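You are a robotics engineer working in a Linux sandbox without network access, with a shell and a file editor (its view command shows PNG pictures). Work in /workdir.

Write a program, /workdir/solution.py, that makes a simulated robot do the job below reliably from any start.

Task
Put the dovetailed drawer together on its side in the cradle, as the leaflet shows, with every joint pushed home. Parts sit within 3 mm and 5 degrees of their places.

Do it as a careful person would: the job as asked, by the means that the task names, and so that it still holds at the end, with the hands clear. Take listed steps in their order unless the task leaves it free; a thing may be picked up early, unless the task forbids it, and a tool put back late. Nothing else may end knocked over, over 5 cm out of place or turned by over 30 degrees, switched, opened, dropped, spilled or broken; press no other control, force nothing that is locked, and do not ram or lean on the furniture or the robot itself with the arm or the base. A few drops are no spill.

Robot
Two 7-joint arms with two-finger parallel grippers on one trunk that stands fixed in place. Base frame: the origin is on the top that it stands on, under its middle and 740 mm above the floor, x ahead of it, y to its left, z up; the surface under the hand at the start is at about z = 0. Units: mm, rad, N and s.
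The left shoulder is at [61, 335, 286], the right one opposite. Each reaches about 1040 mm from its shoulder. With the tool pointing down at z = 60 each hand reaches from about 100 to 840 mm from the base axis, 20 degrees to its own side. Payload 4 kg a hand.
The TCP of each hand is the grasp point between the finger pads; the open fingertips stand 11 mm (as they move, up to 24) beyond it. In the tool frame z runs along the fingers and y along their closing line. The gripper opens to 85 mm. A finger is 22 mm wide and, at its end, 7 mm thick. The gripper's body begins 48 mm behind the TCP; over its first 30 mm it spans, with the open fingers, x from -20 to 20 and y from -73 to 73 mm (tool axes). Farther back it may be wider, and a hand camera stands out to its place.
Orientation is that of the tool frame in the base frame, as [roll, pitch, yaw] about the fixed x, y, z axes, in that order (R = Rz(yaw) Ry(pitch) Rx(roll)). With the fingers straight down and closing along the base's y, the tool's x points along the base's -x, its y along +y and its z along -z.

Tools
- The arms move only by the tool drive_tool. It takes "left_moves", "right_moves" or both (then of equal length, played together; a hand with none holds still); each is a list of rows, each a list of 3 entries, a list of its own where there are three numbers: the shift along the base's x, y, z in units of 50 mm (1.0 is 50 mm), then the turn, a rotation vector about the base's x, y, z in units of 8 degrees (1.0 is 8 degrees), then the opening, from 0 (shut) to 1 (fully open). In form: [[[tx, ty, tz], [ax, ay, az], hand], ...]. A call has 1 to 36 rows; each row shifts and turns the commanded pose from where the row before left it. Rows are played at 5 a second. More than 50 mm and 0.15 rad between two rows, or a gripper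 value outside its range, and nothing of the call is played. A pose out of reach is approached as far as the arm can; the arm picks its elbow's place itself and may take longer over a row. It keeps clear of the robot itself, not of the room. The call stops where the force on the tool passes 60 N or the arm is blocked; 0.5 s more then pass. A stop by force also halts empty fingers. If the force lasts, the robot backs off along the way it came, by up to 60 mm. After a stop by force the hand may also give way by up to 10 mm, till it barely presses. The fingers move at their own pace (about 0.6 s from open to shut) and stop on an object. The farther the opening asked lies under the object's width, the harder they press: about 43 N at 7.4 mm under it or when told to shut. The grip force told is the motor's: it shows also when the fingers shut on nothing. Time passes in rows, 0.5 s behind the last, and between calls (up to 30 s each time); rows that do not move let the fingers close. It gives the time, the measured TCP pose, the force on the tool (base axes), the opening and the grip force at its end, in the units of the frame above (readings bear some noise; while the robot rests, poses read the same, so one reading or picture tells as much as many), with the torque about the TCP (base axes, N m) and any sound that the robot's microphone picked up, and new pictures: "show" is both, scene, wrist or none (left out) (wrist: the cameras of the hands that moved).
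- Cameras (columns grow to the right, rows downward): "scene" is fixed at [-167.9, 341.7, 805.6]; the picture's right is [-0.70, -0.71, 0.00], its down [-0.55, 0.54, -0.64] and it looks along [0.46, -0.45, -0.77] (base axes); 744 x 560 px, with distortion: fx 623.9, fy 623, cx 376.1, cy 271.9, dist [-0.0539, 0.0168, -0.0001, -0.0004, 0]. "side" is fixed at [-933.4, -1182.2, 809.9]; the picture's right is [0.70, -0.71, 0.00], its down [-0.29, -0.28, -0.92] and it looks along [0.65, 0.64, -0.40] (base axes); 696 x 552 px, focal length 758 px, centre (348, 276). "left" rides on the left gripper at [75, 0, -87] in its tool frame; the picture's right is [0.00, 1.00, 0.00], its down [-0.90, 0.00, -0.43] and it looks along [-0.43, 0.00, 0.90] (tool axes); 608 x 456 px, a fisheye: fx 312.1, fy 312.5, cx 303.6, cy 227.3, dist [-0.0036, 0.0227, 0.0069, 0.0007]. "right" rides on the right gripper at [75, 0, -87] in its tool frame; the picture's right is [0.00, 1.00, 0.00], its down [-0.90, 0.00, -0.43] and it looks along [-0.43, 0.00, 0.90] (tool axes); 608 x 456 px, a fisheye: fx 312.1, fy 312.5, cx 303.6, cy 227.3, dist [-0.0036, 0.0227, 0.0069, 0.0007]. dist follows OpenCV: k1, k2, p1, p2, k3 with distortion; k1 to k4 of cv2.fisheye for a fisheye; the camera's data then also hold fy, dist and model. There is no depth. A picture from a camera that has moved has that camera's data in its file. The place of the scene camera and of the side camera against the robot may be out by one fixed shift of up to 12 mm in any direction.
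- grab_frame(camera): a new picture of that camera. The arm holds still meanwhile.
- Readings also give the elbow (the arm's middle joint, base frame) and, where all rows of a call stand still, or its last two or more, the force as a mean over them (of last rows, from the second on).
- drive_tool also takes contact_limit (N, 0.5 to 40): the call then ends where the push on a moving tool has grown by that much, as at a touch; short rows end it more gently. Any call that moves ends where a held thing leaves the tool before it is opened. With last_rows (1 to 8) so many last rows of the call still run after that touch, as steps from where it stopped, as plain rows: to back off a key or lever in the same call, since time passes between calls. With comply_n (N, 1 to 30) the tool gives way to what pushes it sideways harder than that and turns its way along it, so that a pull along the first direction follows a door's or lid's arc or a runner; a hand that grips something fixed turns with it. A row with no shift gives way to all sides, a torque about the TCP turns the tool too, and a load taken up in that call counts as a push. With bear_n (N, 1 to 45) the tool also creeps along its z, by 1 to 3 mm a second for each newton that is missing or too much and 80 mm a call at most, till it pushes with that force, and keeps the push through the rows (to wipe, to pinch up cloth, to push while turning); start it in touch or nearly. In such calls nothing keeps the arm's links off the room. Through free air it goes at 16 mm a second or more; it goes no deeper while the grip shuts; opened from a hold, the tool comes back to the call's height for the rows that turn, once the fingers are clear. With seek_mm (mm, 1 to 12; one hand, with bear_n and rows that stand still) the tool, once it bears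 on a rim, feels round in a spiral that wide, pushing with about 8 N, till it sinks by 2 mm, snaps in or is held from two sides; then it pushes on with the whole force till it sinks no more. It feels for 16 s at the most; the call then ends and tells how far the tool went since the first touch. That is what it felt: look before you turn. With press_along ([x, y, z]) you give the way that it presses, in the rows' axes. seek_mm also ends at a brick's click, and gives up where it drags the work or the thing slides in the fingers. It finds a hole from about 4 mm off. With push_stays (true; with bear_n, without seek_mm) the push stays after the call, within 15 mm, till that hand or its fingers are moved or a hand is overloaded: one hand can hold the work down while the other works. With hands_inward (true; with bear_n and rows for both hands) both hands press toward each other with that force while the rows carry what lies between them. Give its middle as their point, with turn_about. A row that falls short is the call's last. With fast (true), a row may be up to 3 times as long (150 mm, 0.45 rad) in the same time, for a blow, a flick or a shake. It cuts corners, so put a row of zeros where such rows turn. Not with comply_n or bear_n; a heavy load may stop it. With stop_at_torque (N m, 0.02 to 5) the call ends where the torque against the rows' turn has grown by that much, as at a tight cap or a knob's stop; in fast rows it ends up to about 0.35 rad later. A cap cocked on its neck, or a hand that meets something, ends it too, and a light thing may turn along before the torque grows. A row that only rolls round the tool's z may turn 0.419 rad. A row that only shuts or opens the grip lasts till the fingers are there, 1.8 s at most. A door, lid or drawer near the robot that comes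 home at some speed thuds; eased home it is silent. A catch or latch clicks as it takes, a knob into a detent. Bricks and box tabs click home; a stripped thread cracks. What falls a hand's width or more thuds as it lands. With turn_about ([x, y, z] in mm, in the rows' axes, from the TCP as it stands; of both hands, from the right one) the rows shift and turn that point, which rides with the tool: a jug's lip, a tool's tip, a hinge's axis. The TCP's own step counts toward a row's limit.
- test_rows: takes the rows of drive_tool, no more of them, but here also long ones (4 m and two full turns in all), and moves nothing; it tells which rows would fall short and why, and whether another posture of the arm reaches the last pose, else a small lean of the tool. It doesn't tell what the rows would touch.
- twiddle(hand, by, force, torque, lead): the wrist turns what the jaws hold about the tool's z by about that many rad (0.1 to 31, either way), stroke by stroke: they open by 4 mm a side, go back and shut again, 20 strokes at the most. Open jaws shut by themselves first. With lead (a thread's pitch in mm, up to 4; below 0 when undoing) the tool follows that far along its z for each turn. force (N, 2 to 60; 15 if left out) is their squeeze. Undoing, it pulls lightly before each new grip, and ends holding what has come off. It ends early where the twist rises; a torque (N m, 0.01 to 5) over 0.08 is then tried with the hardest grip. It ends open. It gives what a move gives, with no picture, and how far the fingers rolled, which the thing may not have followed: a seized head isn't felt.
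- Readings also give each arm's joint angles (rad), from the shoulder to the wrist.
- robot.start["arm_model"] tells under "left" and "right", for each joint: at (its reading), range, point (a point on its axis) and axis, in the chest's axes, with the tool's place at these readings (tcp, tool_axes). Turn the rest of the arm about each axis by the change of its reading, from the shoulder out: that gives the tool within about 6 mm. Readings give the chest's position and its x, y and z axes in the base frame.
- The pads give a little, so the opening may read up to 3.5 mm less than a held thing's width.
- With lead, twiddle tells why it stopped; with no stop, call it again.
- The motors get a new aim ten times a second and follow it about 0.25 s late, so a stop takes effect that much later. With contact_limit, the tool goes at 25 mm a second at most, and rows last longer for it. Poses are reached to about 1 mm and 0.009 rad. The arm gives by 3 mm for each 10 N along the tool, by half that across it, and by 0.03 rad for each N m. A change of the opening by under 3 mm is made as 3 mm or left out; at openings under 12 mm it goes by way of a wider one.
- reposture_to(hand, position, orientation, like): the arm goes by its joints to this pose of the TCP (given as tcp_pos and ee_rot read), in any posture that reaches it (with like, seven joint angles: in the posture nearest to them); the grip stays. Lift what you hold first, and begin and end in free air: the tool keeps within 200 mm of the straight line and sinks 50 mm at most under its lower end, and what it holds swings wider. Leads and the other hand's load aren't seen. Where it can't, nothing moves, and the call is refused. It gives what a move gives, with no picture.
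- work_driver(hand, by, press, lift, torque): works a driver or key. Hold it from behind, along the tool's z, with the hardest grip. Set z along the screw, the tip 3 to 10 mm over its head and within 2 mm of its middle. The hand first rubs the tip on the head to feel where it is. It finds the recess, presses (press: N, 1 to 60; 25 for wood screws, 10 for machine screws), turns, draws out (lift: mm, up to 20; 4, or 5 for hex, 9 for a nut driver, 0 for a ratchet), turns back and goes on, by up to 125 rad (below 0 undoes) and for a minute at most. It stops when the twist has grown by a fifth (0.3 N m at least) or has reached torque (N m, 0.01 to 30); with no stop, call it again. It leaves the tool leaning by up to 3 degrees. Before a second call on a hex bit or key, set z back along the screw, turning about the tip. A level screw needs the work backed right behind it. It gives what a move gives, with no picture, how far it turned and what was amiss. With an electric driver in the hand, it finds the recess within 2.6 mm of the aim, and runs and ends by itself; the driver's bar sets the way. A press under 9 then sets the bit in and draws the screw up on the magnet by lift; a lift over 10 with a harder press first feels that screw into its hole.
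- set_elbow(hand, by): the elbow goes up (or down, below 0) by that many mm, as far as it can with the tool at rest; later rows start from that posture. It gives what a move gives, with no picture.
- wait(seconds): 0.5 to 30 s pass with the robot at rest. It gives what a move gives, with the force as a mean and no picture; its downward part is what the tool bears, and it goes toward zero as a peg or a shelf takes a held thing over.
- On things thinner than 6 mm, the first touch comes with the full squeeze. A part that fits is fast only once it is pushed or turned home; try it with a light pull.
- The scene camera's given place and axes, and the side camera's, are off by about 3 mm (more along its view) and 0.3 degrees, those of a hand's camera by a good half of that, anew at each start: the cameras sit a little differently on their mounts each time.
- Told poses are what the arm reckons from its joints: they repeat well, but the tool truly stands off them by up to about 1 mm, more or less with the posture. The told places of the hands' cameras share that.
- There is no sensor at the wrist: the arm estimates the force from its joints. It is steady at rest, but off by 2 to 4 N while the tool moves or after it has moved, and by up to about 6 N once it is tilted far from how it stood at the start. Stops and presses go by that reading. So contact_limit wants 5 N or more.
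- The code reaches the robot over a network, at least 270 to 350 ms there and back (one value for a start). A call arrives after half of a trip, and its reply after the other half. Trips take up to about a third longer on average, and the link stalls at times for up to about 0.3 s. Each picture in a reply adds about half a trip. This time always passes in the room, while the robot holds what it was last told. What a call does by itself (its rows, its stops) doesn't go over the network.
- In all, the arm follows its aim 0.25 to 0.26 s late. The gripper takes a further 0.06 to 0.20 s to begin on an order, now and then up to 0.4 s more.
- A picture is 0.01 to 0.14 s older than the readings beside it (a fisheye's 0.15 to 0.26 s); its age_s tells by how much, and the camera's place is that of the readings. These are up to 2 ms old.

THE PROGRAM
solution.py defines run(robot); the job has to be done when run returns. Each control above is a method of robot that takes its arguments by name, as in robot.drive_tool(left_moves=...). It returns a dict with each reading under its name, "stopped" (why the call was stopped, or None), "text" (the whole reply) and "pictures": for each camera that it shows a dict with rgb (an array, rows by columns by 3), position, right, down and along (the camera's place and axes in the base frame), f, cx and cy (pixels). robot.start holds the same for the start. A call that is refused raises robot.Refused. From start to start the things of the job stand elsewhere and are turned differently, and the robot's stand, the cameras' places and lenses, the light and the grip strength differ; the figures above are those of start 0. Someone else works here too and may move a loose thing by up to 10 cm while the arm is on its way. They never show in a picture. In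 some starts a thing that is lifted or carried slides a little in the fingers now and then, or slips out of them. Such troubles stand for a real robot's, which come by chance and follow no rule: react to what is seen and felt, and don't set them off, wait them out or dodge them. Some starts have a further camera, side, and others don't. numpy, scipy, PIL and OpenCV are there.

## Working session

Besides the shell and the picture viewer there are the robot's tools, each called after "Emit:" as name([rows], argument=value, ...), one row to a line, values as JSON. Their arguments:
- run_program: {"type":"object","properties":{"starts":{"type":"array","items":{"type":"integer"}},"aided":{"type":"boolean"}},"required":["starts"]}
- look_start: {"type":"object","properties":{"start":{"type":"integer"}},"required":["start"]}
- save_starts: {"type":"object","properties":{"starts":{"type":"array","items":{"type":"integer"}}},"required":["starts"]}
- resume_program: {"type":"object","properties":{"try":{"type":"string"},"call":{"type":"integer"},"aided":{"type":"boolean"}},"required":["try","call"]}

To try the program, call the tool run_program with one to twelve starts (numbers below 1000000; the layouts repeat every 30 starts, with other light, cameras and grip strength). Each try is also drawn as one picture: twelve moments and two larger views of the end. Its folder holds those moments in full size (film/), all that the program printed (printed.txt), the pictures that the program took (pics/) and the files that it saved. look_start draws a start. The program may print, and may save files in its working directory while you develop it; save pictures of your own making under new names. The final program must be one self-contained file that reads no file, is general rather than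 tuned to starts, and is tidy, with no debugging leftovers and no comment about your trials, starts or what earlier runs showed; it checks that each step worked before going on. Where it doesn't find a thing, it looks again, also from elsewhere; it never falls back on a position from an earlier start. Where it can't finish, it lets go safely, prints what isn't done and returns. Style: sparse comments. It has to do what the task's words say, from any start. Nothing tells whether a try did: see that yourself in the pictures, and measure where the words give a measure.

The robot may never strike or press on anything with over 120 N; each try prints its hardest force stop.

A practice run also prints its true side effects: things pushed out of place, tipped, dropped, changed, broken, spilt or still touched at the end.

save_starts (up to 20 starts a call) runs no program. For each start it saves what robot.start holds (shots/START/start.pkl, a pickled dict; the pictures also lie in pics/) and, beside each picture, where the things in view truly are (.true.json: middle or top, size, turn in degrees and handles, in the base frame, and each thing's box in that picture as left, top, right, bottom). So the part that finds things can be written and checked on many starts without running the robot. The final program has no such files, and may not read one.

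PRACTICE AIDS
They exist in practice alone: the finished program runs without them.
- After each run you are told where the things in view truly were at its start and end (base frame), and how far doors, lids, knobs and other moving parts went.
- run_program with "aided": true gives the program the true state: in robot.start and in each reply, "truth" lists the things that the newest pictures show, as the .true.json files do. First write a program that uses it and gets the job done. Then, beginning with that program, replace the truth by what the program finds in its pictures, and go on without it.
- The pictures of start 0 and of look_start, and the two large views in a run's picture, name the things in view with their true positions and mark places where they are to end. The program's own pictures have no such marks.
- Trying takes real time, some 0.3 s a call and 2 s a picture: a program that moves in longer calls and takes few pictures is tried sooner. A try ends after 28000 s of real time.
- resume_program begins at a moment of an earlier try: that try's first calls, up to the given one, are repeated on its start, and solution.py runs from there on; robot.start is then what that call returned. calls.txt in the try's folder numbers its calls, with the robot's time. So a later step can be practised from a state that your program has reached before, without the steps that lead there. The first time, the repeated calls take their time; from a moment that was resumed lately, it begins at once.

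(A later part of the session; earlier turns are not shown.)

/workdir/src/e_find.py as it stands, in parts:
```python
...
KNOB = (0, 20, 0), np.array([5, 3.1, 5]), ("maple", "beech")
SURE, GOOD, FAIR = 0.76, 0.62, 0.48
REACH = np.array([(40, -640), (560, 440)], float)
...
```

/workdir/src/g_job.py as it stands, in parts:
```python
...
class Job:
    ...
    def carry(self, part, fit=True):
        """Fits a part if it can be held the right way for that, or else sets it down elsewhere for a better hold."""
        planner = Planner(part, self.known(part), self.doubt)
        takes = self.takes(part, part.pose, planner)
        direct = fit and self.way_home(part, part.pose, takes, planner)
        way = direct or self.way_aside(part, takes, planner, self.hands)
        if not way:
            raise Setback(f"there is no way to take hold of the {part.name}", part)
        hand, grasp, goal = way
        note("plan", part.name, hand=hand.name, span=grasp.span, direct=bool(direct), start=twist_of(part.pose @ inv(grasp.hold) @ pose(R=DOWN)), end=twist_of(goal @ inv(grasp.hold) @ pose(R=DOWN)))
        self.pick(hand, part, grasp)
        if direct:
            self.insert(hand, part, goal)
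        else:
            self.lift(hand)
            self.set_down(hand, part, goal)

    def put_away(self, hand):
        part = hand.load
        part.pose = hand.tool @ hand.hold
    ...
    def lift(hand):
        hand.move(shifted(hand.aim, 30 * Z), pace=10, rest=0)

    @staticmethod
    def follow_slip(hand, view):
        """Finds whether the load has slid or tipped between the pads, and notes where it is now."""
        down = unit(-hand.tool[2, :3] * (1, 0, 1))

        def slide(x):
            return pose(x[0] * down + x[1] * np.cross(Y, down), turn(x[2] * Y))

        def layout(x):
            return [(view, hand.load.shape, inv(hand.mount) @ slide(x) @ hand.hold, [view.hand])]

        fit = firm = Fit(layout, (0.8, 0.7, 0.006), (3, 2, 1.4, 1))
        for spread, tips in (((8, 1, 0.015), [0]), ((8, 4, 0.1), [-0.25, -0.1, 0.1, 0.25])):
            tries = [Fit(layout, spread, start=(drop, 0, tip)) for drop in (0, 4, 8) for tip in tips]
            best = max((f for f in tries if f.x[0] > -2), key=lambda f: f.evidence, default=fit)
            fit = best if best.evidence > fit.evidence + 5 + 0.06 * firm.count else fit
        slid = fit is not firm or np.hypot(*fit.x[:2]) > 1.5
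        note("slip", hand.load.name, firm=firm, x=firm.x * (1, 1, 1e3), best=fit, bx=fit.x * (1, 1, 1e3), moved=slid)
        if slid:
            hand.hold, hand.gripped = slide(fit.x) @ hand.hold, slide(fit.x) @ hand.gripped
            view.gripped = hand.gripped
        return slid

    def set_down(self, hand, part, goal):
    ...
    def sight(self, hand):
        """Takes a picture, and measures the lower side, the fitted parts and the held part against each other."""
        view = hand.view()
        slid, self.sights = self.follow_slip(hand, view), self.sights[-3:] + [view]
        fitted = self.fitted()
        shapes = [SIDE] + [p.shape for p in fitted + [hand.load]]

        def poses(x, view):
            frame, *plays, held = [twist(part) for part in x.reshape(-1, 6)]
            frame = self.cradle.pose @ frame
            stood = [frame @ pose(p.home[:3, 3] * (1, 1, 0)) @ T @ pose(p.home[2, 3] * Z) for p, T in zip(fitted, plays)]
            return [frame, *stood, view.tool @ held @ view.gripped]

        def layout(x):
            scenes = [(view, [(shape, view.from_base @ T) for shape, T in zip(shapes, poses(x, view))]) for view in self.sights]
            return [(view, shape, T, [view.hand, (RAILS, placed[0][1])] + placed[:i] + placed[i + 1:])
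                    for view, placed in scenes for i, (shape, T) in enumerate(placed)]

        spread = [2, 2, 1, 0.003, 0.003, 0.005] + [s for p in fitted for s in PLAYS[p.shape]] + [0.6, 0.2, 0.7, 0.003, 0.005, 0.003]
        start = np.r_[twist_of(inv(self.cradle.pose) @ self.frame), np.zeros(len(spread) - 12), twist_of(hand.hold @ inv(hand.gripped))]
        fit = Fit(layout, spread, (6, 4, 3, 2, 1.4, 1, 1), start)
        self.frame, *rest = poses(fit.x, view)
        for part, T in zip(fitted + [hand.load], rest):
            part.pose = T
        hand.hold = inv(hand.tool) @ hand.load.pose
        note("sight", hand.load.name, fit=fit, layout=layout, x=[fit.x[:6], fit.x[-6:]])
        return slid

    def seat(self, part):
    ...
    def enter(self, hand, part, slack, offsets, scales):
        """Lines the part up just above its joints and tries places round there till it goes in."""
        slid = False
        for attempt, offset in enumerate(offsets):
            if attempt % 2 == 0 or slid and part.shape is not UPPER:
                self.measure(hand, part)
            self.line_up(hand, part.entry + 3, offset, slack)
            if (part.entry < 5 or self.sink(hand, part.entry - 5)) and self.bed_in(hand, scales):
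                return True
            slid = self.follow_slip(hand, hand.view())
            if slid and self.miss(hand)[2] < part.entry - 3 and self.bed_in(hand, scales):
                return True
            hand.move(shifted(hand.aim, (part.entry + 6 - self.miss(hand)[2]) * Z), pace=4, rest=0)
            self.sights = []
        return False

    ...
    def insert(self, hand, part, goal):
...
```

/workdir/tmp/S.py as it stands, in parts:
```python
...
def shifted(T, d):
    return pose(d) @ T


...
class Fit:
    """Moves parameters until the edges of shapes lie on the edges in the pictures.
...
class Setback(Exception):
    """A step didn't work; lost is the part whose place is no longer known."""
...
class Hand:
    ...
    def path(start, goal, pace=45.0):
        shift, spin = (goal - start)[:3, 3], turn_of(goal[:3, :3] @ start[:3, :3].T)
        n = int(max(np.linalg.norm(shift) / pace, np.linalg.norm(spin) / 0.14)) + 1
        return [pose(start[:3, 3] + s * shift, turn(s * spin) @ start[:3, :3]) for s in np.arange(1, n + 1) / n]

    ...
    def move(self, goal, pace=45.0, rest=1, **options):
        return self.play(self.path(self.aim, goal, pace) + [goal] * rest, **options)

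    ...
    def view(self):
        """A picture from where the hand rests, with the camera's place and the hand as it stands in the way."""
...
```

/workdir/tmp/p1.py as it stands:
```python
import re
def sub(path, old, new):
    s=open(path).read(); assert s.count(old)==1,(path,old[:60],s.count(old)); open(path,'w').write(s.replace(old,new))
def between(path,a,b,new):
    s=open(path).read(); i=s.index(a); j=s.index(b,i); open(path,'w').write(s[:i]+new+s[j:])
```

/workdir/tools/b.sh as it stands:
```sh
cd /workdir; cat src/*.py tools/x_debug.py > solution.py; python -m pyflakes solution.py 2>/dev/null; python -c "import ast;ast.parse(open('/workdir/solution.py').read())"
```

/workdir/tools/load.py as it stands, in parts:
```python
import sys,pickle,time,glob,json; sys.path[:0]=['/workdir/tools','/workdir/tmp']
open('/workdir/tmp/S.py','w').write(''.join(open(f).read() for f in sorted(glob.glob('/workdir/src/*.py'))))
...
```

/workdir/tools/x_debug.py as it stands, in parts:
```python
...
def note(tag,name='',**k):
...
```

```bash
cd /workdir && cat tools/resume.py tools/x_common.py tools/x_drop.py tools/bd.sh tools/x3.py; sed -n '288,293p' runs/038_start174/calls.txt; sed -n '236,241p' runs/038_start174/notes.txt | cut -c1-120
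```

```text
"""resume.py RUN VIEW [experiment.py] : builds solution.py that starts from the state logged at that view"""
import sys,pickle,glob,base64
log=pickle.load(open(f'/workdir/runs/{sys.argv[1]}/log.pkl','rb')); i=int(sys.argv[2]); k=log[i][2]
st=dict(things={n:(None if p is None else p.tolist(),f) for n,(p,f) in k['things'].items()},hand=k['hand'],load=k['load'],hold=None if k['hold'] is None else k['hold'].tolist(),
        mounts={e[2]['hand']:e[1]['mount'].tolist() for e in log[:i+1] if e is log[i] or e is not log[0] and e is not log[1]},width=k['width'],extra=k.get('extra'))
src=''.join(open(f).read() for f in sorted(glob.glob('/workdir/src/*.py')))+open('/workdir/tools/x_debug.py').read()
src+='\nSTATE='+repr(st).replace('np.True_','True').replace('np.False_','False')+'''
def begin(job):
    for n,(p,f) in STATE['things'].items(): job.things[n].pose=None if p is None else np.array(p); job.things[n].fitted=f
    for h in job.hands:
        h.mount=np.array(STATE['mounts'].get(h.name,MOUNT))
        if h.name==STATE['hand']:
            me=h
            if STATE['load']: h.load=job.things[STATE['load']]; h.gripped=h.hold=np.array(STATE['hold']); h.grasp=Grasp(h.hold,h.width,h.width,0); h.opening=0
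    job.frame=job.cradle.pose
    return me
'''
src+=open(sys.argv[3]).read() if len(sys.argv)>3 else '\ndef experiment(job,hand): job.work()\n'
open('/workdir/solution.py','w').write(src); print('call',k['call'],k['hand'],k['load'])

import pickle
np.set_printoptions(precision=2,suppress=True,linewidth=200)
LOG=[]
def keep(tag,view,**k):
    d=dict(view.__dict__); d['rgb']=view.rgb.astype(np.uint8); d['hand']=None
    LOG.append((tag,d,k)); pickle.dump(LOG,open('log.pkl','wb'))
def truth(reply,name):
    t=reply['truth']; t=t['things'] if isinstance(t,dict) else t
    return [x for x in t if x['name']==name]
def tw(T): return twist_of(T)*[1,1,1,1e3,1e3,1e3]
def refine(view,shape,T,spread,blockers=(),reaches=(8,6,4,3,2,1.5,1,1)):
    lay=lambda x:[(view,shape,view.from_base@T@twist(x),[view.hand]+[(s,view.from_base@S) for s,S in blockers])]
    f=Fit(lay,spread,reaches); return T@twist(f.x),f
def both(view,shape,hold,side,hs,ss=[1,1,1,.004,.004,.004],reaches=(5,3.5,2.5,1.8,1.2,1,1)):
    def lay(x):
        A=inv(view.mount)@hold@twist(x[:6]); B=view.from_base@side@twist(x[6:])
        return [(view,shape,A,[view.hand]),(view,SIDE,B,[view.hand,(shape,A),(RAILS,B)])]
    f=Fit(lay,list(hs)+list(ss),reaches); return hold@twist(f.x[:6]),side@twist(f.x[6:]),f
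RAILS=Solid(cradle_pieces())
def rep(h,tag): print(tag,'p',h.tool[:3,3],'f',h.force,'t',h.reply[h.name+'_wrist_torque'],'w',h.width,h.squeeze,'|',h.reply['stopped'],'|',[l for l in h.reply['text'].split('\n') if not l.startswith(('left_','right_','time_s','chest'))])

# forced drops, for practice only
_lift=Job.lift; DROPPED=set()
def lift(hand):
    _lift(hand); job=JOB[0]; part=hand.load
    if part.name in FORCE and part.name not in DROPPED:
        DROPPED.add(part.name); rng=np.random.default_rng(int(abs(hand.tool[:3,3].sum())*1000))
        top=job.raised(hand.aim,job.bulk(part,hand.hold)); f=rng.uniform(0,1.4)
        hand.move(shifted(hand.aim,min(f,1)*(top-hand.aim)[:3,3]),rest=0)
        if f>1: hand.move(shifted(hand.aim,np.r_[(f-1)*(job.cradle.pose-hand.aim)[:2,3],0]),rest=0)
        note('FORCED',part.name,f=f)
        hand.grip(hand.width+5); hand.grip(0); hand.play([hand.aim]*3)
Job.lift=staticmethod(lift)
cd /workdir; (cat src/*.py tools/x_debug.py; echo "FORCE=$1"; cat tools/x_drop.py) > solution.py
import pickle
def grid(T): return pose(np.round(T[:3,3],1),T[:3,:3])
def run(robot):
    L=Hand(robot,'left'); out=[]; rng=np.random.default_rng(1)
    T=pose([300,40,230],DOWN)
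    def rec(tag): out.append((tag,L.aim.copy(),L.tool.copy(),L.joints.copy(),L.force.copy(),L.reply['time_s'],rows[:]))
    def go(ps,**k):
        ps=[grid(p) for p in ps]; rows[:]=L.rows(ps); L.play(ps,**k)
    rows=[]
    rec('start')
    go(L.path(L.aim,T)+[T,T]); rec('start')
    for away in (2,5,12):
        for i in range(16):
            a=rng.uniform(-.3,.3)
            G=pose(T[:3,3]+away*np.array([np.cos(a),np.sin(a),0.5])*rng.choice([-1,1]),turn(rng.choice([-1,1],3)*away*0.006*rng.uniform(.8,1.2,3))@DOWN)
            go([G,T,T]); rec('a%g'%away)
    for i in range(12):
        G=pose(T[:3,3]+rng.normal(size=3)*6,turn(rng.normal(size=3)*0.02)@DOWN)
        go([G,T,T]); rec('top')
        H=L.tool.copy()
        go([shifted(H,-z*Z) for z in (0,1.5,3,4.5,4.5)],**({'contact_limit':10} if i%2 else {})); rec('low')
        go([shifted(H,-z*Z) for z in (6,8,10,12,14,16,18,20,20)],**({'contact_limit':10} if i%2 else {})); rec('lower')
    for i in range(40):
        G=pose(T[:3,3],turn(rng.normal(size=3)*(0.1,0.1,0.4))@DOWN)
        go(L.path(L.aim,G)+[G]); rec('rot')
    pickle.dump((out,robot.start['arm_model']),open('m.pkl','wb'))
    print(robot.start['pictures']['left'].keys(),robot.start['pictures']['left']['right'],robot.start['pictures']['left']['position'],L.reply['left_ee_rot'])
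288 1045.5 s drive_tool
289 1048.0 s reposture_to
290 1049.4 s drive_tool
291 1057.5 s drive_tool
292 1060.1 s drive_tool
293 1097.0 s reposture_to
#292 v94 review back fit=q0.78 c0.96 m0.77 n610 off=[-0.34 -0.35 -1.12 | -6 -1 -2] ok=True leans=False
#292 v94 review bottom fit=q0.86 c0.86 m0.86 n263 off=[0.02 -0.99 -2.47 | -0 -0 1] ok=True leans=False
#292 v94 review first divider fit=q0.78 c0.78 m0.78 n393 off=[-0.58 0.18 -1.41 | -6 1 -1] ok=True leans=False
#292 v94 review second divider fit=q0.73 c0.77 m0.73 n400 off=[-0.71 -0.52 -1.53 | -7 -0 -1] ok=True leans=False
#292 v94 plan upper side hand=right span=12.00 direct=False start=[167.82 -111.89 47.79 | -231 -194 -1756] end=[213.93 8
#293 v94 swing right extra=0 t=1097.00
```

```bash
cd /workdir && export OMP_NUM_THREADS=1 OPENBLAS_NUM_THREADS=1; cat > tmp/p3.py <<'E'
import sys; sys.path.insert(0,'/workdir/tmp')
from p1 import *
G='/workdir/src/g_job.py'
sub(G,'''        """Finds whether the load has slid or tipped between the pads, and notes where it is now."""''','''        """Fits the load where it may have slid or tipped to between the pads, and notes where it is now."""''')
sub(G,'''        slid = fit is not firm or np.hypot(*fit.x[:2]) > 1.5
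        note("slip", hand.load.name, firm=firm, x=firm.x * (1, 1, 1e3), best=fit, bx=fit.x * (1, 1, 1e3), moved=slid)
        if slid:
            hand.hold, hand.gripped = slide(fit.x) @ hand.hold, slide(fit.x) @ hand.gripped
            view.gripped = hand.gripped
        return slid
''','''        fit.slid = fit is not firm or np.hypot(*fit.x[:2]) > 1.5
        note("slip", hand.load.name, firm=firm, x=firm.x * (1, 1, 1e3), best=fit, bx=fit.x * (1, 1, 1e3), moved=fit.slid)
        if fit.slid:
            hand.hold, hand.gripped = slide(fit.x) @ hand.hold, slide(fit.x) @ hand.gripped
            view.gripped = hand.gripped
        return fit
''')
sub(G,'slid, self.sights = self.follow_slip(hand, view), self.sights[-3:] + [view]','slid, self.sights = self.follow_slip(hand, view).slid, self.sights[-3:] + [view]')
sub(G,'            slid = self.follow_slip(hand, hand.view())\n','            slid = self.follow_slip(hand, hand.view()).slid\n')
sub(G,'''        fit = Fit(layout, spread, (6, 4, 3, 2, 1.4, 1, 1), start)
''','''        fit = Fit(layout, spread, (6, 4, 3, 2, 1.4, 1, 1), start)
        note("sight", hand.load.name, fit=fit, layout=layout, x=[fit.x[:6], fit.x[-6:]])
        if fit.quality < POOR:
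            raise Setback("the drawer doesn't look as it should")
''')
sub(G,'''        note("sight", hand.load.name, fit=fit, layout=layout, x=[fit.x[:6], fit.x[-6:]])
        return slid
''','''        return slid
''')
sub(G,'''        self.lift(hand)
        self.frame, self.sights = self.cradle.pose, []
''','''        self.lift(hand)
        if self.follow_slip(hand, hand.view()).quality < POOR:
            raise Setback(f"the {part.name} doesn't sit in the fingers as planned")
        self.frame, self.sights = self.cradle.pose, []
''')
sub('/workdir/src/e_find.py','SURE, GOOD, FAIR = 0.76, 0.62, 0.48','SURE, GOOD, FAIR, POOR = 0.76, 0.62, 0.48, 0.28')
sub(G,'hand.move(shifted(hand.aim, 30 * Z), pace=10, rest=0)\n\n','hand.move(shifted(hand.aim, 30 * Z), pace=10)\n\n')
E
python tmp/p3.py; python tools/resume.py 038_start174 94
```

```text
call 292 right None
```

Emit:
resume_program(try="038_start174", call=292, aided=true)

```text
start 174: the program ran to its end; ended at 1398 s after 90 calls; force stops 0; side effects: none; picture: runs/039_start174/film.png
truly, at the start (base frame, mm): drawer front middle [226.0, 173.0, 28.0], turned -138.0 degrees; drawer back middle [422.0, 209.0, 68.0], turned -5.0 degrees; drawer bottom middle [401.0, -194.0, 60.0], turned 19.0 degrees; divider middle [322.0, 218.0, 60.0], turned -5.0 degrees; divider middle [372.0, 213.0, 60.0], turned -5.0 degrees; upper drawer side middle [434.0, -375.0, 18.0], turned 47.0 degrees; carton leaflet middle [631.0, 305.0, 133.0], turned 90.0 degrees; slim diamond middle [470.0, 325.0, 10.0], turned -83.0 degrees; drawer leaflet middle [637.0, -141.0, 133.0], turned -90.0 degrees; panel block middle [402.0, -196.0, 15.0], turned -71.0 degrees; slotted block middle [347.0,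 215.0, 15.0], turned -5.0 degrees; slim diamond middle [375.0, 372.0, 10.0], turned -86.0 degrees; lower drawer side middle [320.0, -30.0, 15.0], turned -90.0 degrees; slim diamond middle [470.0, 420.0, 10.0], turned -99.0 degrees; slim diamond middle [280.0, 325.0, 10.0], turned -96.0 degrees; board rest middle [370.0, -325.0, 7.0], turned -90.0 degrees
truly, at the end (base frame, mm): drawer front middle [319.0, 68.0, 69.0], turned -90.0 degrees; drawer back middle [319.0, -120.0, 69.0], turned -90.0 degrees; drawer bottom middle [338.0, -30.0, 69.0], turned 90.0 degrees; divider middle [313.0, -2.0, 69.0], turned -90.0 degrees; divider middle [312.0, -58.0, 69.0], turned -90.0 degrees; upper drawer side middle [319.0, -31.0, 123.0], turned -90.0 degrees; lower drawer side middle [319.0, -30.0, 15.0], turned -90.0 degrees; slotted block middle [347.0, 215.0, 15.0], turned -5.0 degrees; panel block middle [401.0, -195.0, 15.0], turned -71.0 degrees; slim diamond middle [280.0, 325.0, 10.0], turned -96.0 degrees; board rest middle [369.0, -324.0, 7.0], turned -90.0 degrees; drawer leaflet middle [637.0, -141.0, 133.0], turned -90.0 degrees; slim diamond middle [470.0, 325.0, 10.0], turned -83.0 degrees; slim diamond middle [375.0, 372.0, 10.0], turned -86.0 degrees
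Setback: there is no way to take hold of the upper side.
fitted [1, 1, 1, 1, 1, 1] calls 90 views 30
```

```bash
cd /workdir && grep -E "plan|SETB|grip |slip |down|accept upper|review upper" runs/039_start174/notes.txt | cut -c1-190 | head -40
```

```text
#0 v-1 SETBACK there is no way to take hold of the upper side 
#22 v10 accept upper side ok=True fit=q0.88 c0.96 m0.88 n2085 pose=[167.78 -111.91 28.28 | 2117 -209 2119]
#24 v12 plan upper side hand=right span=12.00 direct=False start=[167.76 -111.91 44.69 | -689 -567 -1665] end=[198.21 137.78 95.00 | 410 711 -991]
#26 v13 accept upper side ok=True fit=q0.89 c0.95 m0.89 n291 pose=[167.26 -110.98 28.16 | 2118 -214 2119]
#27 v14 accept upper side ok=True fit=q0.89 c0.96 m0.89 n550 pose=[167.19 -111.25 28.36 | 2119 -211 2117]
#30 v14 grip upper side width=12.00 squeeze=28.20 force=[-2.3 -1.  -0.8]
#35 v15 slip upper side firm=q0.41 n91 x=[0.05 0.4  2.4 ] best=q0.41 n91 bx=[0.05 0.4  2.4 ] moved=False
#37 v15 down upper side off=[-0.29 0.31 0.56 | -3 1 -1] f=[3.9 0.2 0.5]
#49 v18 accept upper side ok=True fit=q0.81 c0.93 m0.81 n1405 pose=[189.87 152.60 95.68 | -1413 814 -814]
#54 v20 plan upper side hand=left span=56.00 direct=True start=[193.57 154.75 95.68 | -1332 -358 -2307] end=[319.89 -30.63 128.09 | 413 408 -1530]
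#58 v21 accept upper side ok=True fit=q0.78 c0.94 m0.78 n379 pose=[189.99 152.40 94.78 | -1411 808 -811]
#59 v22 accept upper side ok=True fit=q0.80 c0.95 m0.80 n665 pose=[189.99 152.81 95.10 | -1414 815 -815]
#62 v22 grip upper side width=56.00 squeeze=27.70 force=[ 1.2 -0.1 -0.7]
#64 v23 slip upper side firm=q0.86 n201 x=[-0.44  0.16 -2.91] best=q0.86 n201 bx=[-0.44  0.16 -2.91] moved=False
#68 v24 slip upper side firm=q0.82 n207 x=[1.14 1.2  7.49] best=q0.82 n207 bx=[1.14 1.2  7.49] moved=True
#71 v25 slip upper side firm=q0.82 n207 x=[ 0.08 -0.11  1.22] best=q0.82 n207 bx=[ 0.08 -0.11  1.22] moved=False
#72 v26 slip upper side firm=q0.80 n207 x=[-0.01 -0.04  0.3 ] best=q0.80 n207 bx=[-0.01 -0.04  0.3 ] moved=False
#74 v27 slip upper side firm=q0.72 n207 x=[-0.75 -0.04 15.52] best=q0.81 n217 bx=[ 1.2  -0.28 41.64] moved=True
#90 v29 review upper side fit=q0.89 c0.97 m0.88 n795 off=[-1.29 -0.23 -0.12 | 3 1 1] ok=True leans=False
```

```bash
cd /workdir && bash tools/b.sh
```

```text
(no output)
```

Emit:
run_program(starts=[203,205,206,207,208,209,210,151], aided=true)

```text
start 203: the program ran to its end; ended at 654 s after 201 calls; force stops 0; side effects: none; picture: runs/040_start203/film.png
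truly, at the start (base frame, mm): drawer front middle [476.0, 79.0, 60.0], turned 86.0 degrees; drawer back middle [386.0, 209.0, 68.0], turned -4.0 degrees; drawer bottom middle [318.0, -186.0, 60.0], turned 8.0 degrees; divider middle [287.0, 216.0, 60.0], turned -4.0 degrees; divider middle [337.0, 213.0, 60.0], turned -4.0 degrees; upper drawer side middle [324.0, -322.0, 20.0], turned 5.0 degrees; carton leaflet middle [631.0, 355.0, 133.0], turned 90.0 degrees; slim diamond middle [470.0, 375.0, 10.0], turned -83.0 degrees; drawer leaflet middle [627.0, -169.0, 133.0], turned -90.0 degrees; slotted block middle [312.0, 214.0, 15.0], turned -4.0 degrees; slim diamond middle [375.0, 422.0, 10.0], turned -86.0 degrees; panel block middle [318.0, -188.0, 15.0], turned -82.0 degrees; slim diamond middle [470.0, 470.0, 10.0], turned -99.0 degrees; lower drawer side middle [320.0, 20.0, 15.0], turned -90.0 degrees; slim diamond middle [280.0, 375.0, 10.0], turned -96.0 degrees; board rest middle [324.0, -322.0, 7.0], turned -85.0 degrees
truly, at the end (base frame, mm): drawer front middle [319.0, 119.0, 69.0], turned -90.0 degrees; drawer back middle [319.0, -70.0, 69.0], turned -90.0 degrees; drawer bottom middle [338.0, 20.0, 69.0], turned 90.0 degrees; divider middle [312.0, 48.0, 69.0], turned -90.0 degrees; divider middle [312.0, -7.0, 69.0], turned -90.0 degrees; upper drawer side middle [319.0, 21.0, 123.0], turned -90.0 degrees; slim diamond middle [280.0, 470.0, 10.0], turned -82.0 degrees; slim diamond middle [280.0, 375.0, 10.0], turned -96.0 degrees; slim diamond middle [375.0, 422.0, 10.0], turned -86.0 degrees; slim diamond middle [470.0, 470.0, 10.0], turned -99.0 degrees; slim diamond middle [470.0, 375.0, 10.0], turned -83.0 degrees; ten-sided frame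 middle [335.0, 650.0, 12.0], turned -90.0 degrees; board rest middle [323.0, -322.0, 7.0], turned -85.0 degrees; slotted block middle [311.0, 215.0, 15.0], turned -4.0 degrees
The drawer is together.
fitted [1, 1, 1, 1, 1, 1] calls 201 views 59

start 205: the program ran to its end; ended at 599 s after 202 calls; force stops 0; side effects: none; picture: runs/040_start205/film.png
truly, at the start (base frame, mm): drawer front middle [409.0, -21.0, 60.0], turned -4.0 degrees; drawer back middle [340.0, 195.0, 68.0], turned -18.0 degrees; drawer bottom middle [327.0, -196.0, 60.0], turned 24.0 degrees; divider middle [245.0, 227.0, 60.0], turned -18.0 degrees; divider middle [293.0, 211.0, 60.0], turned -18.0 degrees; upper drawer side middle [321.0, -365.0, 14.0], turned 127.0 degrees; carton leaflet middle [581.0, 305.0, 133.0], turned 90.0 degrees; drawer leaflet middle [587.0, -135.0, 133.0], turned -89.0 degrees; slim diamond middle [420.0, 325.0, 10.0], turned -83.0 degrees; panel block middle [328.0, -198.0, 15.0], turned -66.0 degrees; slim diamond middle [420.0, 420.0, 10.0], turned -99.0 degrees; slotted block middle [269.0, 219.0, 15.0], turned -18.0 degrees; slim diamond middle [325.0, 372.0, 10.0], turned -86.0 degrees; board rest middle [320.0, -325.0, 7.0], turned -90.0 degrees; slim diamond middle [230.0, 325.0, 10.0], turned -96.0 degrees; lower drawer side middle [270.0, -30.0, 15.0], turned -90.0 degrees
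truly, at the end (base frame, mm): drawer front middle [269.0, 69.0, 69.0], turned -90.0 degrees; drawer back middle [270.0, -119.0, 69.0], turned -90.0 degrees; drawer bottom middle [289.0, -30.0, 69.0], turned 90.0 degrees; divider middle [263.0, -2.0, 69.0], turned -90.0 degrees; divider middle [263.0, -58.0, 69.0], turned -90.0 degrees; upper drawer side middle [270.0, -30.0, 123.0], turned -90.0 degrees; slim diamond middle [230.0, 420.0, 10.0], turned -82.0 degrees; slim diamond middle [325.0, 372.0, 10.0], turned -86.0 degrees; slim diamond middle [420.0, 420.0, 10.0], turned -99.0 degrees; slim diamond middle [230.0, 325.0, 10.0], turned -96.0 degrees; ten-sided frame middle [285.0, 600.0, 12.0], turned -90.0 degrees; slim diamond middle [420.0, 325.0, 10.0], turned -83.0 degrees; board rest middle [320.0, -325.0, 7.0], turned -90.0 degrees; slotted block middle [270.0, 219.0, 15.0], turned -18.0 degrees; carton leaflet middle [581.0, 305.0, 133.0], turned 90.0 degrees
The drawer is together.
fitted [1, 1, 1, 1, 1, 1] calls 202 views 59

start 206: the program ran to its end; ended at 889 s after 284 calls; force stops 0; side effects: none; picture: runs/040_start206/film.png
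truly, at the start (base frame, mm): drawer front middle [439.0, 87.0, 60.0], turned 9.0 degrees; drawer back middle [339.0, 235.0, 68.0], turned 17.0 degrees; drawer bottom middle [250.0, -175.0, 60.0], turned 5.0 degrees; divider middle [244.0, 206.0, 60.0], turned 17.0 degrees; divider middle [292.0, 221.0, 60.0], turned 17.0 degrees; upper drawer side middle [367.0, -324.0, 17.0], turned -174.0 degrees; drawer leaflet middle [589.0, -100.0, 133.0], turned -90.0 degrees; carton leaflet middle [581.0, 355.0, 133.0], turned 90.0 degrees; lower drawer side middle [270.0, 20.0, 15.0], turned -90.0 degrees; slotted block middle [268.0, 213.0, 15.0], turned 17.0 degrees; panel block middle [251.0, -177.0, 15.0], turned -85.0 degrees; slim diamond middle [420.0, 375.0, 10.0], turned -83.0 degrees; board rest middle [318.0, -283.0, 7.0], turned -86.0 degrees; slim diamond middle [325.0, 422.0, 10.0], turned -86.0 degrees; slim diamond middle [230.0, 375.0, 10.0], turned -96.0 degrees; slim diamond middle [420.0, 470.0, 10.0], turned -99.0 degrees
truly, at the end (base frame, mm): drawer front middle [270.0, 119.0, 69.0], turned -90.0 degrees; drawer back middle [269.0, -70.0, 69.0], turned -90.0 degrees; drawer bottom middle [288.0, 20.0, 69.0], turned -90.0 degrees; divider middle [263.0, 48.0, 69.0], turned -90.0 degrees; divider middle [263.0, -8.0, 69.0], turned -90.0 degrees; upper drawer side middle [270.0, 20.0, 123.0], turned -90.0 degrees; slim diamond middle [325.0, 422.0, 10.0], turned -86.0 degrees; slim diamond middle [230.0, 470.0, 10.0], turned -82.0 degrees; slim diamond middle [230.0, 375.0, 10.0], turned -96.0 degrees; slim diamond middle [420.0, 470.0, 10.0], turned -99.0 degrees; slim diamond middle [420.0, 375.0, 10.0], turned -83.0 degrees; ten-sided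 frame middle [285.0, 650.0, 12.0], turned -90.0 degrees; carton leaflet middle [581.0, 355.0, 133.0], turned 90.0 degrees; slotted block middle [268.0, 213.0, 15.0], turned 17.0 degrees; board rest middle [317.0, -283.0, 7.0], turned -85.0 degrees
Setback: the upper side slipped out of the fingers.
The drawer is together.
fitted [1, 1, 1, 1, 1, 1] calls 284 views 83

start 207: the program ran to its end; ended at 644 s after 210 calls; force stops 0; side effects: none; picture: runs/040_start207/film.png
truly, at the start (base frame, mm): drawer front middle [437.0, -4.0, 60.0], turned -59.0 degrees; drawer back middle [313.0, 154.0, 68.0], turned -28.0 degrees; drawer bottom middle [271.0, -212.0, 60.0], turned -11.0 degrees; divider middle [224.0, 200.0, 60.0], turned -28.0 degrees; divider middle [268.0, 177.0, 60.0], turned -28.0 degrees; upper drawer side middle [262.0, -334.0, 20.0], turned -177.0 degrees; carton leaflet middle [581.0, 305.0, 133.0], turned 90.0 degrees; slim diamond middle [420.0, 325.0, 10.0], turned -83.0 degrees; drawer leaflet middle [590.0, -188.0, 133.0], turned -91.0 degrees; slim diamond middle [420.0, 420.0, 10.0], turned -99.0 degrees; slim diamond middle [325.0, 372.0, 10.0], turned -86.0 degrees; slotted block middle [246.0, 188.0, 15.0], turned -28.0 degrees; panel block middle [270.0, -215.0, 15.0], turned -101.0 degrees; board rest middle [320.0, -325.0, 7.0], turned -90.0 degrees; slim diamond middle [230.0, 325.0, 10.0], turned -96.0 degrees; lower drawer side middle [270.0, -30.0, 15.0], turned -90.0 degrees
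truly, at the end (base frame, mm): drawer front middle [269.0, 68.0, 69.0], turned -90.0 degrees; drawer back middle [269.0, -120.0, 69.0], turned -90.0 degrees; drawer bottom middle [288.0, -30.0, 69.0], turned -90.0 degrees; divider middle [262.0, -59.0, 69.0], turned -90.0 degrees; divider middle [262.0, -3.0, 69.0], turned -90.0 degrees; upper drawer side middle [269.0, -30.0, 123.0], turned -90.0 degrees; slim diamond middle [230.0, 420.0, 10.0], turned -82.0 degrees; slim diamond middle [325.0, 372.0, 10.0], turned -86.0 degrees; slim diamond middle [420.0, 420.0, 10.0], turned -99.0 degrees; slim diamond middle [230.0, 325.0, 10.0], turned -96.0 degrees; ten-sided frame middle [285.0, 600.0, 12.0], turned -90.0 degrees; slim diamond middle [420.0, 325.0, 10.0], turned -83.0 degrees; board rest middle [320.0, -325.0, 7.0], turned -90.0 degrees; carton leaflet middle [581.0, 305.0, 133.0], turned 90.0 degrees; slotted block middle [245.0, 189.0, 15.0], turned -27.0 degrees
The drawer is together.
fitted [1, 1, 1, 1, 1, 1] calls 210 views 60

start 208: the program ran to its end; ended at 727 s after 227 calls; force stops 0; side effects: none; picture: runs/040_start208/film.png
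truly, at the start (base frame, mm): drawer front middle [146.0, -24.0, 60.0], turned -41.0 degrees; drawer back middle [399.0, 239.0, 68.0], turned 11.0 degrees; drawer bottom middle [306.0, -164.0, 60.0], turned -11.0 degrees; divider middle [300.0, 220.0, 60.0], turned 11.0 degrees; divider middle [350.0, 229.0, 60.0], turned 11.0 degrees; upper drawer side middle [203.0, -368.0, 15.0], turned 51.0 degrees; drawer leaflet middle [609.0, -110.0, 133.0], turned -101.0 degrees; panel block middle [305.0, -167.0, 15.0], turned -101.0 degrees; lower drawer side middle [320.0, 20.0, 15.0], turned -90.0 degrees; slotted block middle [325.0, 225.0, 15.0], turned 11.0 degrees; board rest middle [240.0, -298.0, 7.0], turned -68.0 degrees; slim diamond middle [280.0, 375.0, 10.0], turned -96.0 degrees; slim diamond middle [470.0, 375.0, 10.0], turned -83.0 degrees; slim diamond middle [375.0, 422.0, 10.0], turned -86.0 degrees
truly, at the end (base frame, mm): drawer front middle [319.0, 119.0, 69.0], turned -90.0 degrees; drawer back middle [320.0, -69.0, 69.0], turned -90.0 degrees; drawer bottom middle [338.0, 21.0, 69.0], turned -90.0 degrees; divider middle [312.0, -7.0, 69.0], turned -90.0 degrees; divider middle [312.0, 48.0, 69.0], turned -90.0 degrees; upper drawer side middle [320.0, 21.0, 123.0], turned -90.0 degrees; slim diamond middle [280.0, 470.0, 10.0], turned -82.0 degrees; slim diamond middle [280.0, 375.0, 10.0], turned -96.0 degrees; slim diamond middle [375.0, 422.0, 10.0], turned -86.0 degrees; slim diamond middle [470.0, 470.0, 10.0], turned -99.0 degrees; slim diamond middle [470.0, 375.0, 10.0], turned -83.0 degrees; ten-sided frame middle [335.0, 650.0, 12.0], turned -90.0 degrees; slotted block middle [325.0, 225.0, 15.0], turned 11.0 degrees; board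 rest middle [239.0, -297.0, 7.0], turned -68.0 degrees; carton leaflet middle [631.0, 355.0, 133.0], turned 90.0 degrees
The drawer is together.
fitted [1, 1, 1, 1, 1, 1] calls 227 views 60

start 209: the program ran to its end; ended at 899 s after 275 calls; force stops 0; side effects: none; picture: runs/040_start209/film.png
truly, at the start (base frame, mm): drawer front middle [454.0, 10.0, 60.0], turned -32.0 degrees; drawer back middle [448.0, 237.0, 68.0], turned 13.0 degrees; drawer bottom middle [392.0, -164.0, 60.0], turned -7.0 degrees; divider middle [351.0, 215.0, 60.0], turned 13.0 degrees; divider middle [400.0, 226.0, 60.0], turned 13.0 degrees; upper drawer side middle [429.0, -397.0, 16.0], turned 85.0 degrees; carton leaflet middle [631.0, 355.0, 133.0], turned 90.0 degrees; slim diamond middle [470.0, 375.0, 10.0], turned -83.0 degrees; slotted block middle [375.0, 221.0, 15.0], turned 13.0 degrees; panel block middle [392.0, -167.0, 15.0], turned -97.0 degrees; drawer leaflet middle [638.0, -102.0, 133.0], turned -94.0 degrees; slim diamond middle [375.0, 422.0, 10.0], turned -86.0 degrees; slim diamond middle [470.0, 470.0, 10.0], turned -99.0 degrees; slim diamond middle [280.0, 375.0, 10.0], turned -96.0 degrees; board rest middle [393.0, -307.0, 7.0], turned -110.0 degrees; lower drawer side middle [320.0, 20.0, 15.0], turned -90.0 degrees
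truly, at the end (base frame, mm): drawer front middle [320.0, 119.0, 69.0], turned -90.0 degrees; drawer back middle [319.0, -70.0, 69.0], turned -90.0 degrees; drawer bottom middle [338.0, 20.0, 69.0], turned -90.0 degrees; divider middle [313.0, -8.0, 69.0], turned -90.0 degrees; divider middle [312.0, 48.0, 69.0], turned -90.0 degrees; upper drawer side middle [319.0, 19.0, 123.0], turned -90.0 degrees; slim diamond middle [280.0, 470.0, 10.0], turned -82.0 degrees; slim diamond middle [280.0, 375.0, 10.0], turned -96.0 degrees; slim diamond middle [375.0, 422.0, 10.0], turned -86.0 degrees; slim diamond middle [470.0, 470.0, 10.0], turned -99.0 degrees; slim diamond middle [470.0, 375.0, 10.0], turned -83.0 degrees; ten-sided frame middle [335.0, 650.0, 12.0], turned -90.0 degrees; slotted block middle [375.0, 221.0, 15.0], turned 13.0 degrees; board rest middle [393.0, -307.0, 7.0], turned -110.0 degrees
Setback: the upper side slipped out of the fingers.
Setback: the upper side slipped out of the fingers.
The drawer is together.
fitted [1, 1, 1, 1, 1, 1] calls 275 views 91

start 210: the program ran to its end; ended at 798 s after 236 calls; force stops 0; side effects: none; picture: runs/040_start210/film.png
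truly, at the start (base frame, mm): drawer front middle [370.0, 121.0, 60.0], turned 49.0 degrees; drawer back middle [241.0, 146.0, 68.0], turned 3.0 degrees; drawer bottom middle [256.0, -271.0, 60.0], turned 20.0 degrees; divider middle [141.0, 141.0, 60.0], turned 3.0 degrees; divider middle [191.0, 143.0, 60.0], turned 3.0 degrees; upper drawer side middle [172.0, -435.0, 6.0], turned 102.0 degrees; drawer leaflet middle [533.0, -220.0, 133.0], turned -97.0 degrees; carton leaflet middle [531.0, 255.0, 133.0], turned 90.0 degrees; slim diamond middle [370.0, 275.0, 10.0], turned -83.0 degrees; slim diamond middle [370.0, 370.0, 10.0], turned -99.0 degrees; slim diamond middle [275.0, 322.0, 10.0], turned -86.0 degrees; slotted block middle [166.0, 142.0, 15.0], turned 3.0 degrees; panel block middle [256.0, -273.0, 15.0], turned -70.0 degrees; slim diamond middle [180.0, 275.0, 10.0], turned -96.0 degrees; lower drawer side middle [220.0, -80.0, 15.0], turned -90.0 degrees; board rest middle [270.0, -375.0, 7.0], turned -90.0 degrees
truly, at the end (base frame, mm): drawer front middle [219.0, 18.0, 69.0], turned -90.0 degrees; drawer back middle [219.0, -170.0, 69.0], turned -90.0 degrees; drawer bottom middle [238.0, -81.0, 69.0], turned 90.0 degrees; divider middle [212.0, -108.0, 69.0], turned -90.0 degrees; divider middle [211.0, -53.0, 69.0], turned -90.0 degrees; upper drawer side middle [219.0, -80.0, 123.0], turned -90.0 degrees; slim diamond middle [370.0, 370.0, 10.0], turned -99.0 degrees; ten-sided frame middle [235.0, 550.0, 12.0], turned -90.0 degrees; slim diamond middle [275.0, 322.0, 10.0], turned -86.0 degrees; slim diamond middle [180.0, 370.0, 10.0], turned -82.0 degrees; board rest middle [272.0, -374.0, 7.0], turned -90.0 degrees; slim diamond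 middle [370.0, 275.0, 10.0], turned -83.0 degrees; slim diamond middle [180.0, 275.0, 10.0], turned -96.0 degrees; carton leaflet middle [531.0, 255.0, 133.0], turned 90.0 degrees; panel block middle [256.0, -273.0, 15.0], turned -70.0 degrees; parquetry leaflet middle [539.0, 710.0, 133.0], turned -90.0 degrees
Setback: the upper side slipped out of the fingers.
The drawer is together.
fitted [1, 1, 1, 1, 1, 1] calls 236 views 75

start 151: the program ran to its end; ended at 716 s after 229 calls; force stops 0; side effects: none; picture: runs/040_start151/film.png
truly, at the start (base frame, mm): drawer front middle [184.0, 120.0, 60.0], turned -105.0 degrees; drawer back middle [458.0, 223.0, 68.0], turned -7.0 degrees; drawer bottom middle [307.0, -101.0, 60.0], turned 15.0 degrees; divider middle [359.0, 234.0, 60.0], turned -7.0 degrees; divider middle [409.0, 228.0, 60.0], turned -7.0 degrees; upper drawer side middle [218.0, -283.0, 15.0], turned -113.0 degrees; carton leaflet middle [631.0, 405.0, 133.0], turned 90.0 degrees; slim diamond middle [470.0, 425.0, 10.0], turned -83.0 degrees; drawer leaflet middle [577.0, -86.0, 133.0], turned -89.0 degrees; panel block middle [308.0, -103.0, 15.0], turned -75.0 degrees; lower drawer side middle [320.0, 70.0, 15.0], turned -90.0 degrees; slim diamond middle [375.0, 472.0, 10.0], turned -86.0 degrees; slim diamond middle [470.0, 520.0, 10.0], turned -99.0 degrees; slotted block middle [384.0, 231.0, 15.0], turned -7.0 degrees; slim diamond middle [280.0, 425.0, 10.0], turned -96.0 degrees; slim diamond middle [280.0, 520.0, 10.0], turned -82.0 degrees
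truly, at the end (base frame, mm): drawer front middle [320.0, 169.0, 69.0], turned -90.0 degrees; drawer back middle [320.0, -20.0, 69.0], turned -90.0 degrees; drawer bottom middle [339.0, 70.0, 69.0], turned 90.0 degrees; divider middle [313.0, 98.0, 69.0], turned -90.0 degrees; divider middle [313.0, 42.0, 69.0], turned -90.0 degrees; upper drawer side middle [320.0, 70.0, 123.0], turned -90.0 degrees; slim diamond middle [280.0, 425.0, 10.0], turned -96.0 degrees; slim diamond middle [280.0, 520.0, 10.0], turned -82.0 degrees; slim diamond middle [375.0, 472.0, 10.0], turned -86.0 degrees; slim diamond middle [470.0, 425.0, 10.0], turned -83.0 degrees; slim diamond middle [470.0, 520.0, 10.0], turned -99.0 degrees; slotted block middle [383.0, 231.0, 15.0], turned -6.0 degrees; ten-sided frame middle [335.0, 700.0, 12.0], turned -90.0 degrees; carton leaflet middle [631.0, 405.0, 133.0], turned 90.0 degrees
Setback: the upper side isn't where it was seen.
The drawer is together.
fitted [1, 1, 1, 1, 1, 1] calls 229 views 74
```

```bash
cd /workdir && for r in 206 209 210; do echo == $r; grep -E "(plan|grip|slip|sight|lined|sink|sway|accept) upper|SETB|TEXT|STOP" runs/040_start$r/notes.txt | grep -v "^#[0-9][0-9] " | cut -c1-175 | head -24; done; grep -h "slipped out" runs/03[478]*/printed.txt runs/040*/printed.txt | sort | uniq -c; grep -l "slipped out" runs/03[478]*/printed.txt runs/040*/printed.txt | wc -l;  ls -d runs/03[478]* runs/040* | wc -l
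```

```text
== 206
#212 v57 plan upper side hand=right span=56.00 direct=True start=[367.45 -329.46 32.92 | 405 18 100] end=[271.24 19.59 140.60 | -4 -3 1571]
#215 v58 accept upper side ok=True fit=q0.90 c0.96 m0.90 n372 pose=[368.02 -324.46 18.27 | 303 343 -1447]
#216 v59 accept upper side ok=True fit=q0.90 c0.95 m0.90 n737 pose=[367.60 -324.08 17.85 | 299 333 -1448]
#219 v59 grip upper side width=56.00 squeeze=21.90 force=[0.3 1.  0.7]
#221 v60 slip upper side firm=q0.53 n234 x=[ 2.09  0.11 -1.56] best=q0.53 n234 bx=[ 2.09  0.11 -1.56] moved=True
#222 v60 SETBACK the upper side slipped out of the fingers 
#246 v71 accept upper side ok=True fit=q0.80 c0.96 m0.80 n1744 pose=[364.66 -335.52 14.82 | 223 212 -1606]
#249 v73 plan upper side hand=right span=56.00 direct=True start=[364.47 -339.56 29.52 | 275 -6 -46] end=[271.71 19.58 139.64 | -4 -3 1571]
#254 v74 accept upper side ok=True fit=q0.90 c0.96 m0.90 n371 pose=[364.60 -336.06 14.60 | 220 215 -1606]
#255 v75 accept upper side ok=True fit=q0.90 c0.95 m0.90 n737 pose=[365.24 -335.87 14.84 | 221 216 -1605]
#258 v75 grip upper side width=56.00 squeeze=21.50 force=[-0.4  0.2  1.2]
#260 v76 slip upper side firm=q0.82 n221 x=[ 0.33  0.08 -3.95] best=q0.82 n221 bx=[ 0.33  0.08 -3.95] moved=False
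#263 v77 slip upper side firm=q0.80 n221 x=[ 0.32  0.04 -6.34] best=q0.80 n221 bx=[ 0.32  0.04 -6.34] moved=False
#263 v77 sight upper side fit=q0.78 n547 x=([-2.76 -0.45 0.16 | -1 -2 -2] [0.06 0.02 0.36 | -0 -6 -1])
#266 v78 slip upper side firm=q0.83 n221 x=[ 0.    0.1  -2.49] best=q0.83 n221 bx=[ 0.    0.1  -2.49] moved=False
#266 v78 sight upper side fit=q0.78 n1197 x=([-2.36 0.16 -0.69 | -1 -1 -2] [0.10 0.03 0.36 | -0 -8 -1])
#267 v79 slip upper side firm=q0.82 n222 x=[-0.06  0.08 -2.09] best=q0.82 n222 bx=[-0.06  0.08 -2.09] moved=False
#267 v79 sight upper side fit=q0.77 n1838 x=([-2.53 0.03 -0.39 | -1 -0 -4] [0.13 0.01 0.33 | -1 -8 -1])
#269 v80 slip upper side firm=q0.77 n221 x=[ 0.    0.01 -0.83] best=q0.77 n221 bx=[ 0.    0.01 -0.83] moved=False
#269 v80 sight upper side fit=q0.77 n2090 x=([-2.50 0.09 -0.50 | 0 0 -3] [0.13 0.02 0.33 | -1 -9 -1])
#271 v80 lined upper side miss=[0.03 0.18 14.43 | 1 1 0]
#272 v80 sink upper side to=6.50 miss=[0.03 0.28 6.43 | 1 1 0] f=[ 0.8  0.7 -0.6] stop=False
#273 v80 sink upper side to=-2 miss=[0.26 0.36 0.23 | 6 -1 0] f=[-0.6  1.   3. ] stop=False
== 209
#178 v52 plan upper side hand=right span=56.00 direct=True start=[427.80 -397.69 22.84 | 40 -111 1470] end=[318.20 19.35 129.06 | -1 -6 -1571]
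#182 v53 accept upper side ok=True fit=q0.91 c0.81 m0.91 n363 pose=[429.16 -397.48 17.39 | -57 -155 3037]
#183 v54 accept upper side ok=True fit=q0.89 c0.88 m0.89 n718 pose=[428.52 -397.33 17.03 | -47 -154 3038]
#186 v54 grip upper side width=55.60 squeeze=29.60 force=[-1.  -1.9  0.3]
#188 v55 slip upper side firm=q0.74 n228 x=[ 0.17 -0.32 -2.98] best=q0.74 n228 bx=[ 0.17 -0.32 -2.98] moved=False
#194 v56 slip upper side firm=q0.15 n227 x=[-0.58  0.17  1.15] best=q0.78 n244 bx=[ 11.07   0.92 -14.41] moved=True
#194 v56 sight upper side fit=q0.82 n632 x=([0.42 0.22 0.19 | 2 -1 -1] [-0.05 -0.14 0.36 | 1 4 2])
#196 v56 SETBACK the upper side slipped out of the fingers 
#217 v67 accept upper side ok=True fit=q0.89 c0.96 m0.89 n1807 pose=[321.86 18.68 135.55 | -0 4 11]
#217 v67 plan upper side hand=left span=56.00 direct=True start=[321.88 18.68 138.92 | 3 3 1581] end=[318.30 19.58 126.65 | -6 1 1571]
#219 v68 accept upper side ok=True fit=q0.90 c0.97 m0.90 n371 pose=[322.00 18.88 135.42 | 1 -6 9]
#220 v69 accept upper side ok=True fit=q0.89 c0.96 m0.89 n748 pose=[321.90 18.92 135.35 | -1 -5 9]
#223 v69 grip upper side width=55.60 squeeze=29.80 force=[-0.2  0.8  1.4]
#225 v70 slip upper side firm=q0.73 n199 x=[-0.01 -0.48 -0.98] best=q0.73 n199 bx=[-0.01 -0.48 -0.98] moved=False
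#226 v70 SETBACK the upper side slipped out of the fingers 
#248 v81 accept upper side ok=True fit=q0.89 c0.86 m0.89 n1718 pose=[321.46 19.18 135.66 | 1 7 13]
#248 v81 plan upper side hand=left span=56.00 direct=True start=[321.48 19.18 139.03 | 6 5 1584] end=[318.30 19.58 126.65 | -6 1 1571]
#250 v82 accept upper side ok=True fit=q0.91 c0.97 m0.91 n372 pose=[322.13 18.89 135.27 | -1 4 11]
#251 v83 accept upper side ok=True fit=q0.90 c0.97 m0.90 n748 pose=[321.84 19.14 135.39 | -2 1 12]
#254 v83 grip upper side width=55.60 squeeze=29.90 force=[-0.5  0.9  0.9]
#256 v84 slip upper side firm=q0.69 n199 x=[-0.06 -0.56  0.26] best=q0.69 n199 bx=[-0.06 -0.56  0.26] moved=False
#257 v85 slip upper side firm=q0.69 n199 x=[-0.07 -0.61  2.11] best=q0.69 n199 bx=[-0.07 -0.61  2.11] moved=False
#257 v85 sight upper side fit=q0.77 n507 x=([0.85 0.95 -0.76 | -1 0 -4] [-0.48 -0.04 0.04 | -0 -2 -3])
#260 v86 slip upper side firm=q0.78 n199 x=[-0.04  0.01 -0.88] best=q0.78 n199 bx=[-0.04  0.01 -0.88] moved=False
== 210
#164 v49 plan upper side hand=right span=56.00 direct=True start=[172.51 -435.39 22.83 | 468 -362 1734] end=[220.36 -80.91 139.99 | -413 -410 -1531]
#168 v50 accept upper side ok=True fit=q0.90 c0.94 m0.90 n428 pose=[171.92 -434.72 7.10 | 7 1 -2933]
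#169 v51 accept upper side ok=True fit=q0.88 c0.93 m0.88 n864 pose=[171.72 -434.78 6.97 | 11 3 -2932]
#172 v51 grip upper side width=56.10 squeeze=21.00 force=[-0.4 -0.3 -1.2]
#174 v52 slip upper side firm=q0.71 n370 x=[ 0.23  0.27 -1.48] best=q0.71 n370 bx=[ 0.23  0.27 -1.48] moved=False
#175 v52 SETBACK the upper side slipped out of the fingers 
#198 v63 accept upper side ok=True fit=q0.92 c0.95 m0.92 n1736 pose=[172.39 -434.75 7.10 | 18 1 -2913]
#201 v65 plan upper side hand=right span=56.00 direct=True start=[184.40 -487.39 23.15 | 186 212 -1333] end=[220.39 -26.91 140.18 | -205 208 1561]
#203 v66 accept upper side ok=True fit=q0.89 c0.94 m0.89 n373 pose=[171.74 -434.77 7.02 | 9 -0 -2913]
#204 v67 accept upper side ok=True fit=q0.90 c0.95 m0.90 n656 pose=[171.85 -434.50 6.88 | 1 1 -2913]
#207 v67 grip upper side width=56.10 squeeze=20.80 force=[-0.3 -0.7 -1.8]
#209 v68 slip upper side firm=q0.77 n238 x=[-0.05  0.19  4.39] best=q0.77 n238 bx=[-0.05  0.19  4.39] moved=False
#217 v69 slip upper side firm=q0.79 n238 x=[ 0.28 -0.17  4.44] best=q0.79 n238 bx=[ 0.28 -0.17  4.44] moved=False
#217 v69 sight upper side fit=q0.81 n580 x=([-1.57 1.31 -1.04 | 1 1 -2] [-0.04 -0.07 0.25 | -1 0 2])
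#220 v70 slip upper side firm=q0.78 n238 x=[-0.24  0.16 -1.45] best=q0.78 n238 bx=[-0.24  0.16 -1.45] moved=False
#220 v70 sight upper side fit=q0.84 n1221 x=([-0.89 1.24 -1.25 | 2 -4 -2] [0.10 -0.08 0.15 | -2 -1 3])
#221 v71 slip upper side firm=q0.86 n238 x=[-0.06  0.13 -3.07] best=q0.86 n238 bx=[-0.06  0.13 -3.07] moved=False
#221 v71 sight upper side fit=q0.83 n1828 x=([-0.76 1.00 -1.03 | -1 -4 -2] [0.18 -0.10 0.13 | -1 -2 3])
#223 v72 slip upper side firm=q0.84 n238 x=[ 0.22 -0.12  0.34] best=q0.84 n238 bx=[ 0.22 -0.12  0.34] moved=False
#223 v72 sight upper side fit=q0.84 n2072 x=([-0.75 1.01 -0.99 | -0 -4 -2] [0.13 -0.10 0.18 | -1 -2 3])
#225 v72 lined upper side miss=[-0.00 0.29 14.51 | -2 1 2]
#226 v72 sink upper side to=6.50 miss=[0.20 0.09 6.41 | -2 1 2] f=[-1.1 -1.   0. ] stop=False
#227 v72 sink upper side to=-2 miss=[0.46 0.79 0.41 | -2 -1 2] f=[-1.1 -1.5  6.7] stop=False
      4 Setback: the front slipped out of the fingers.
     12 Setback: the upper side slipped out of the fingers.
8
38
```

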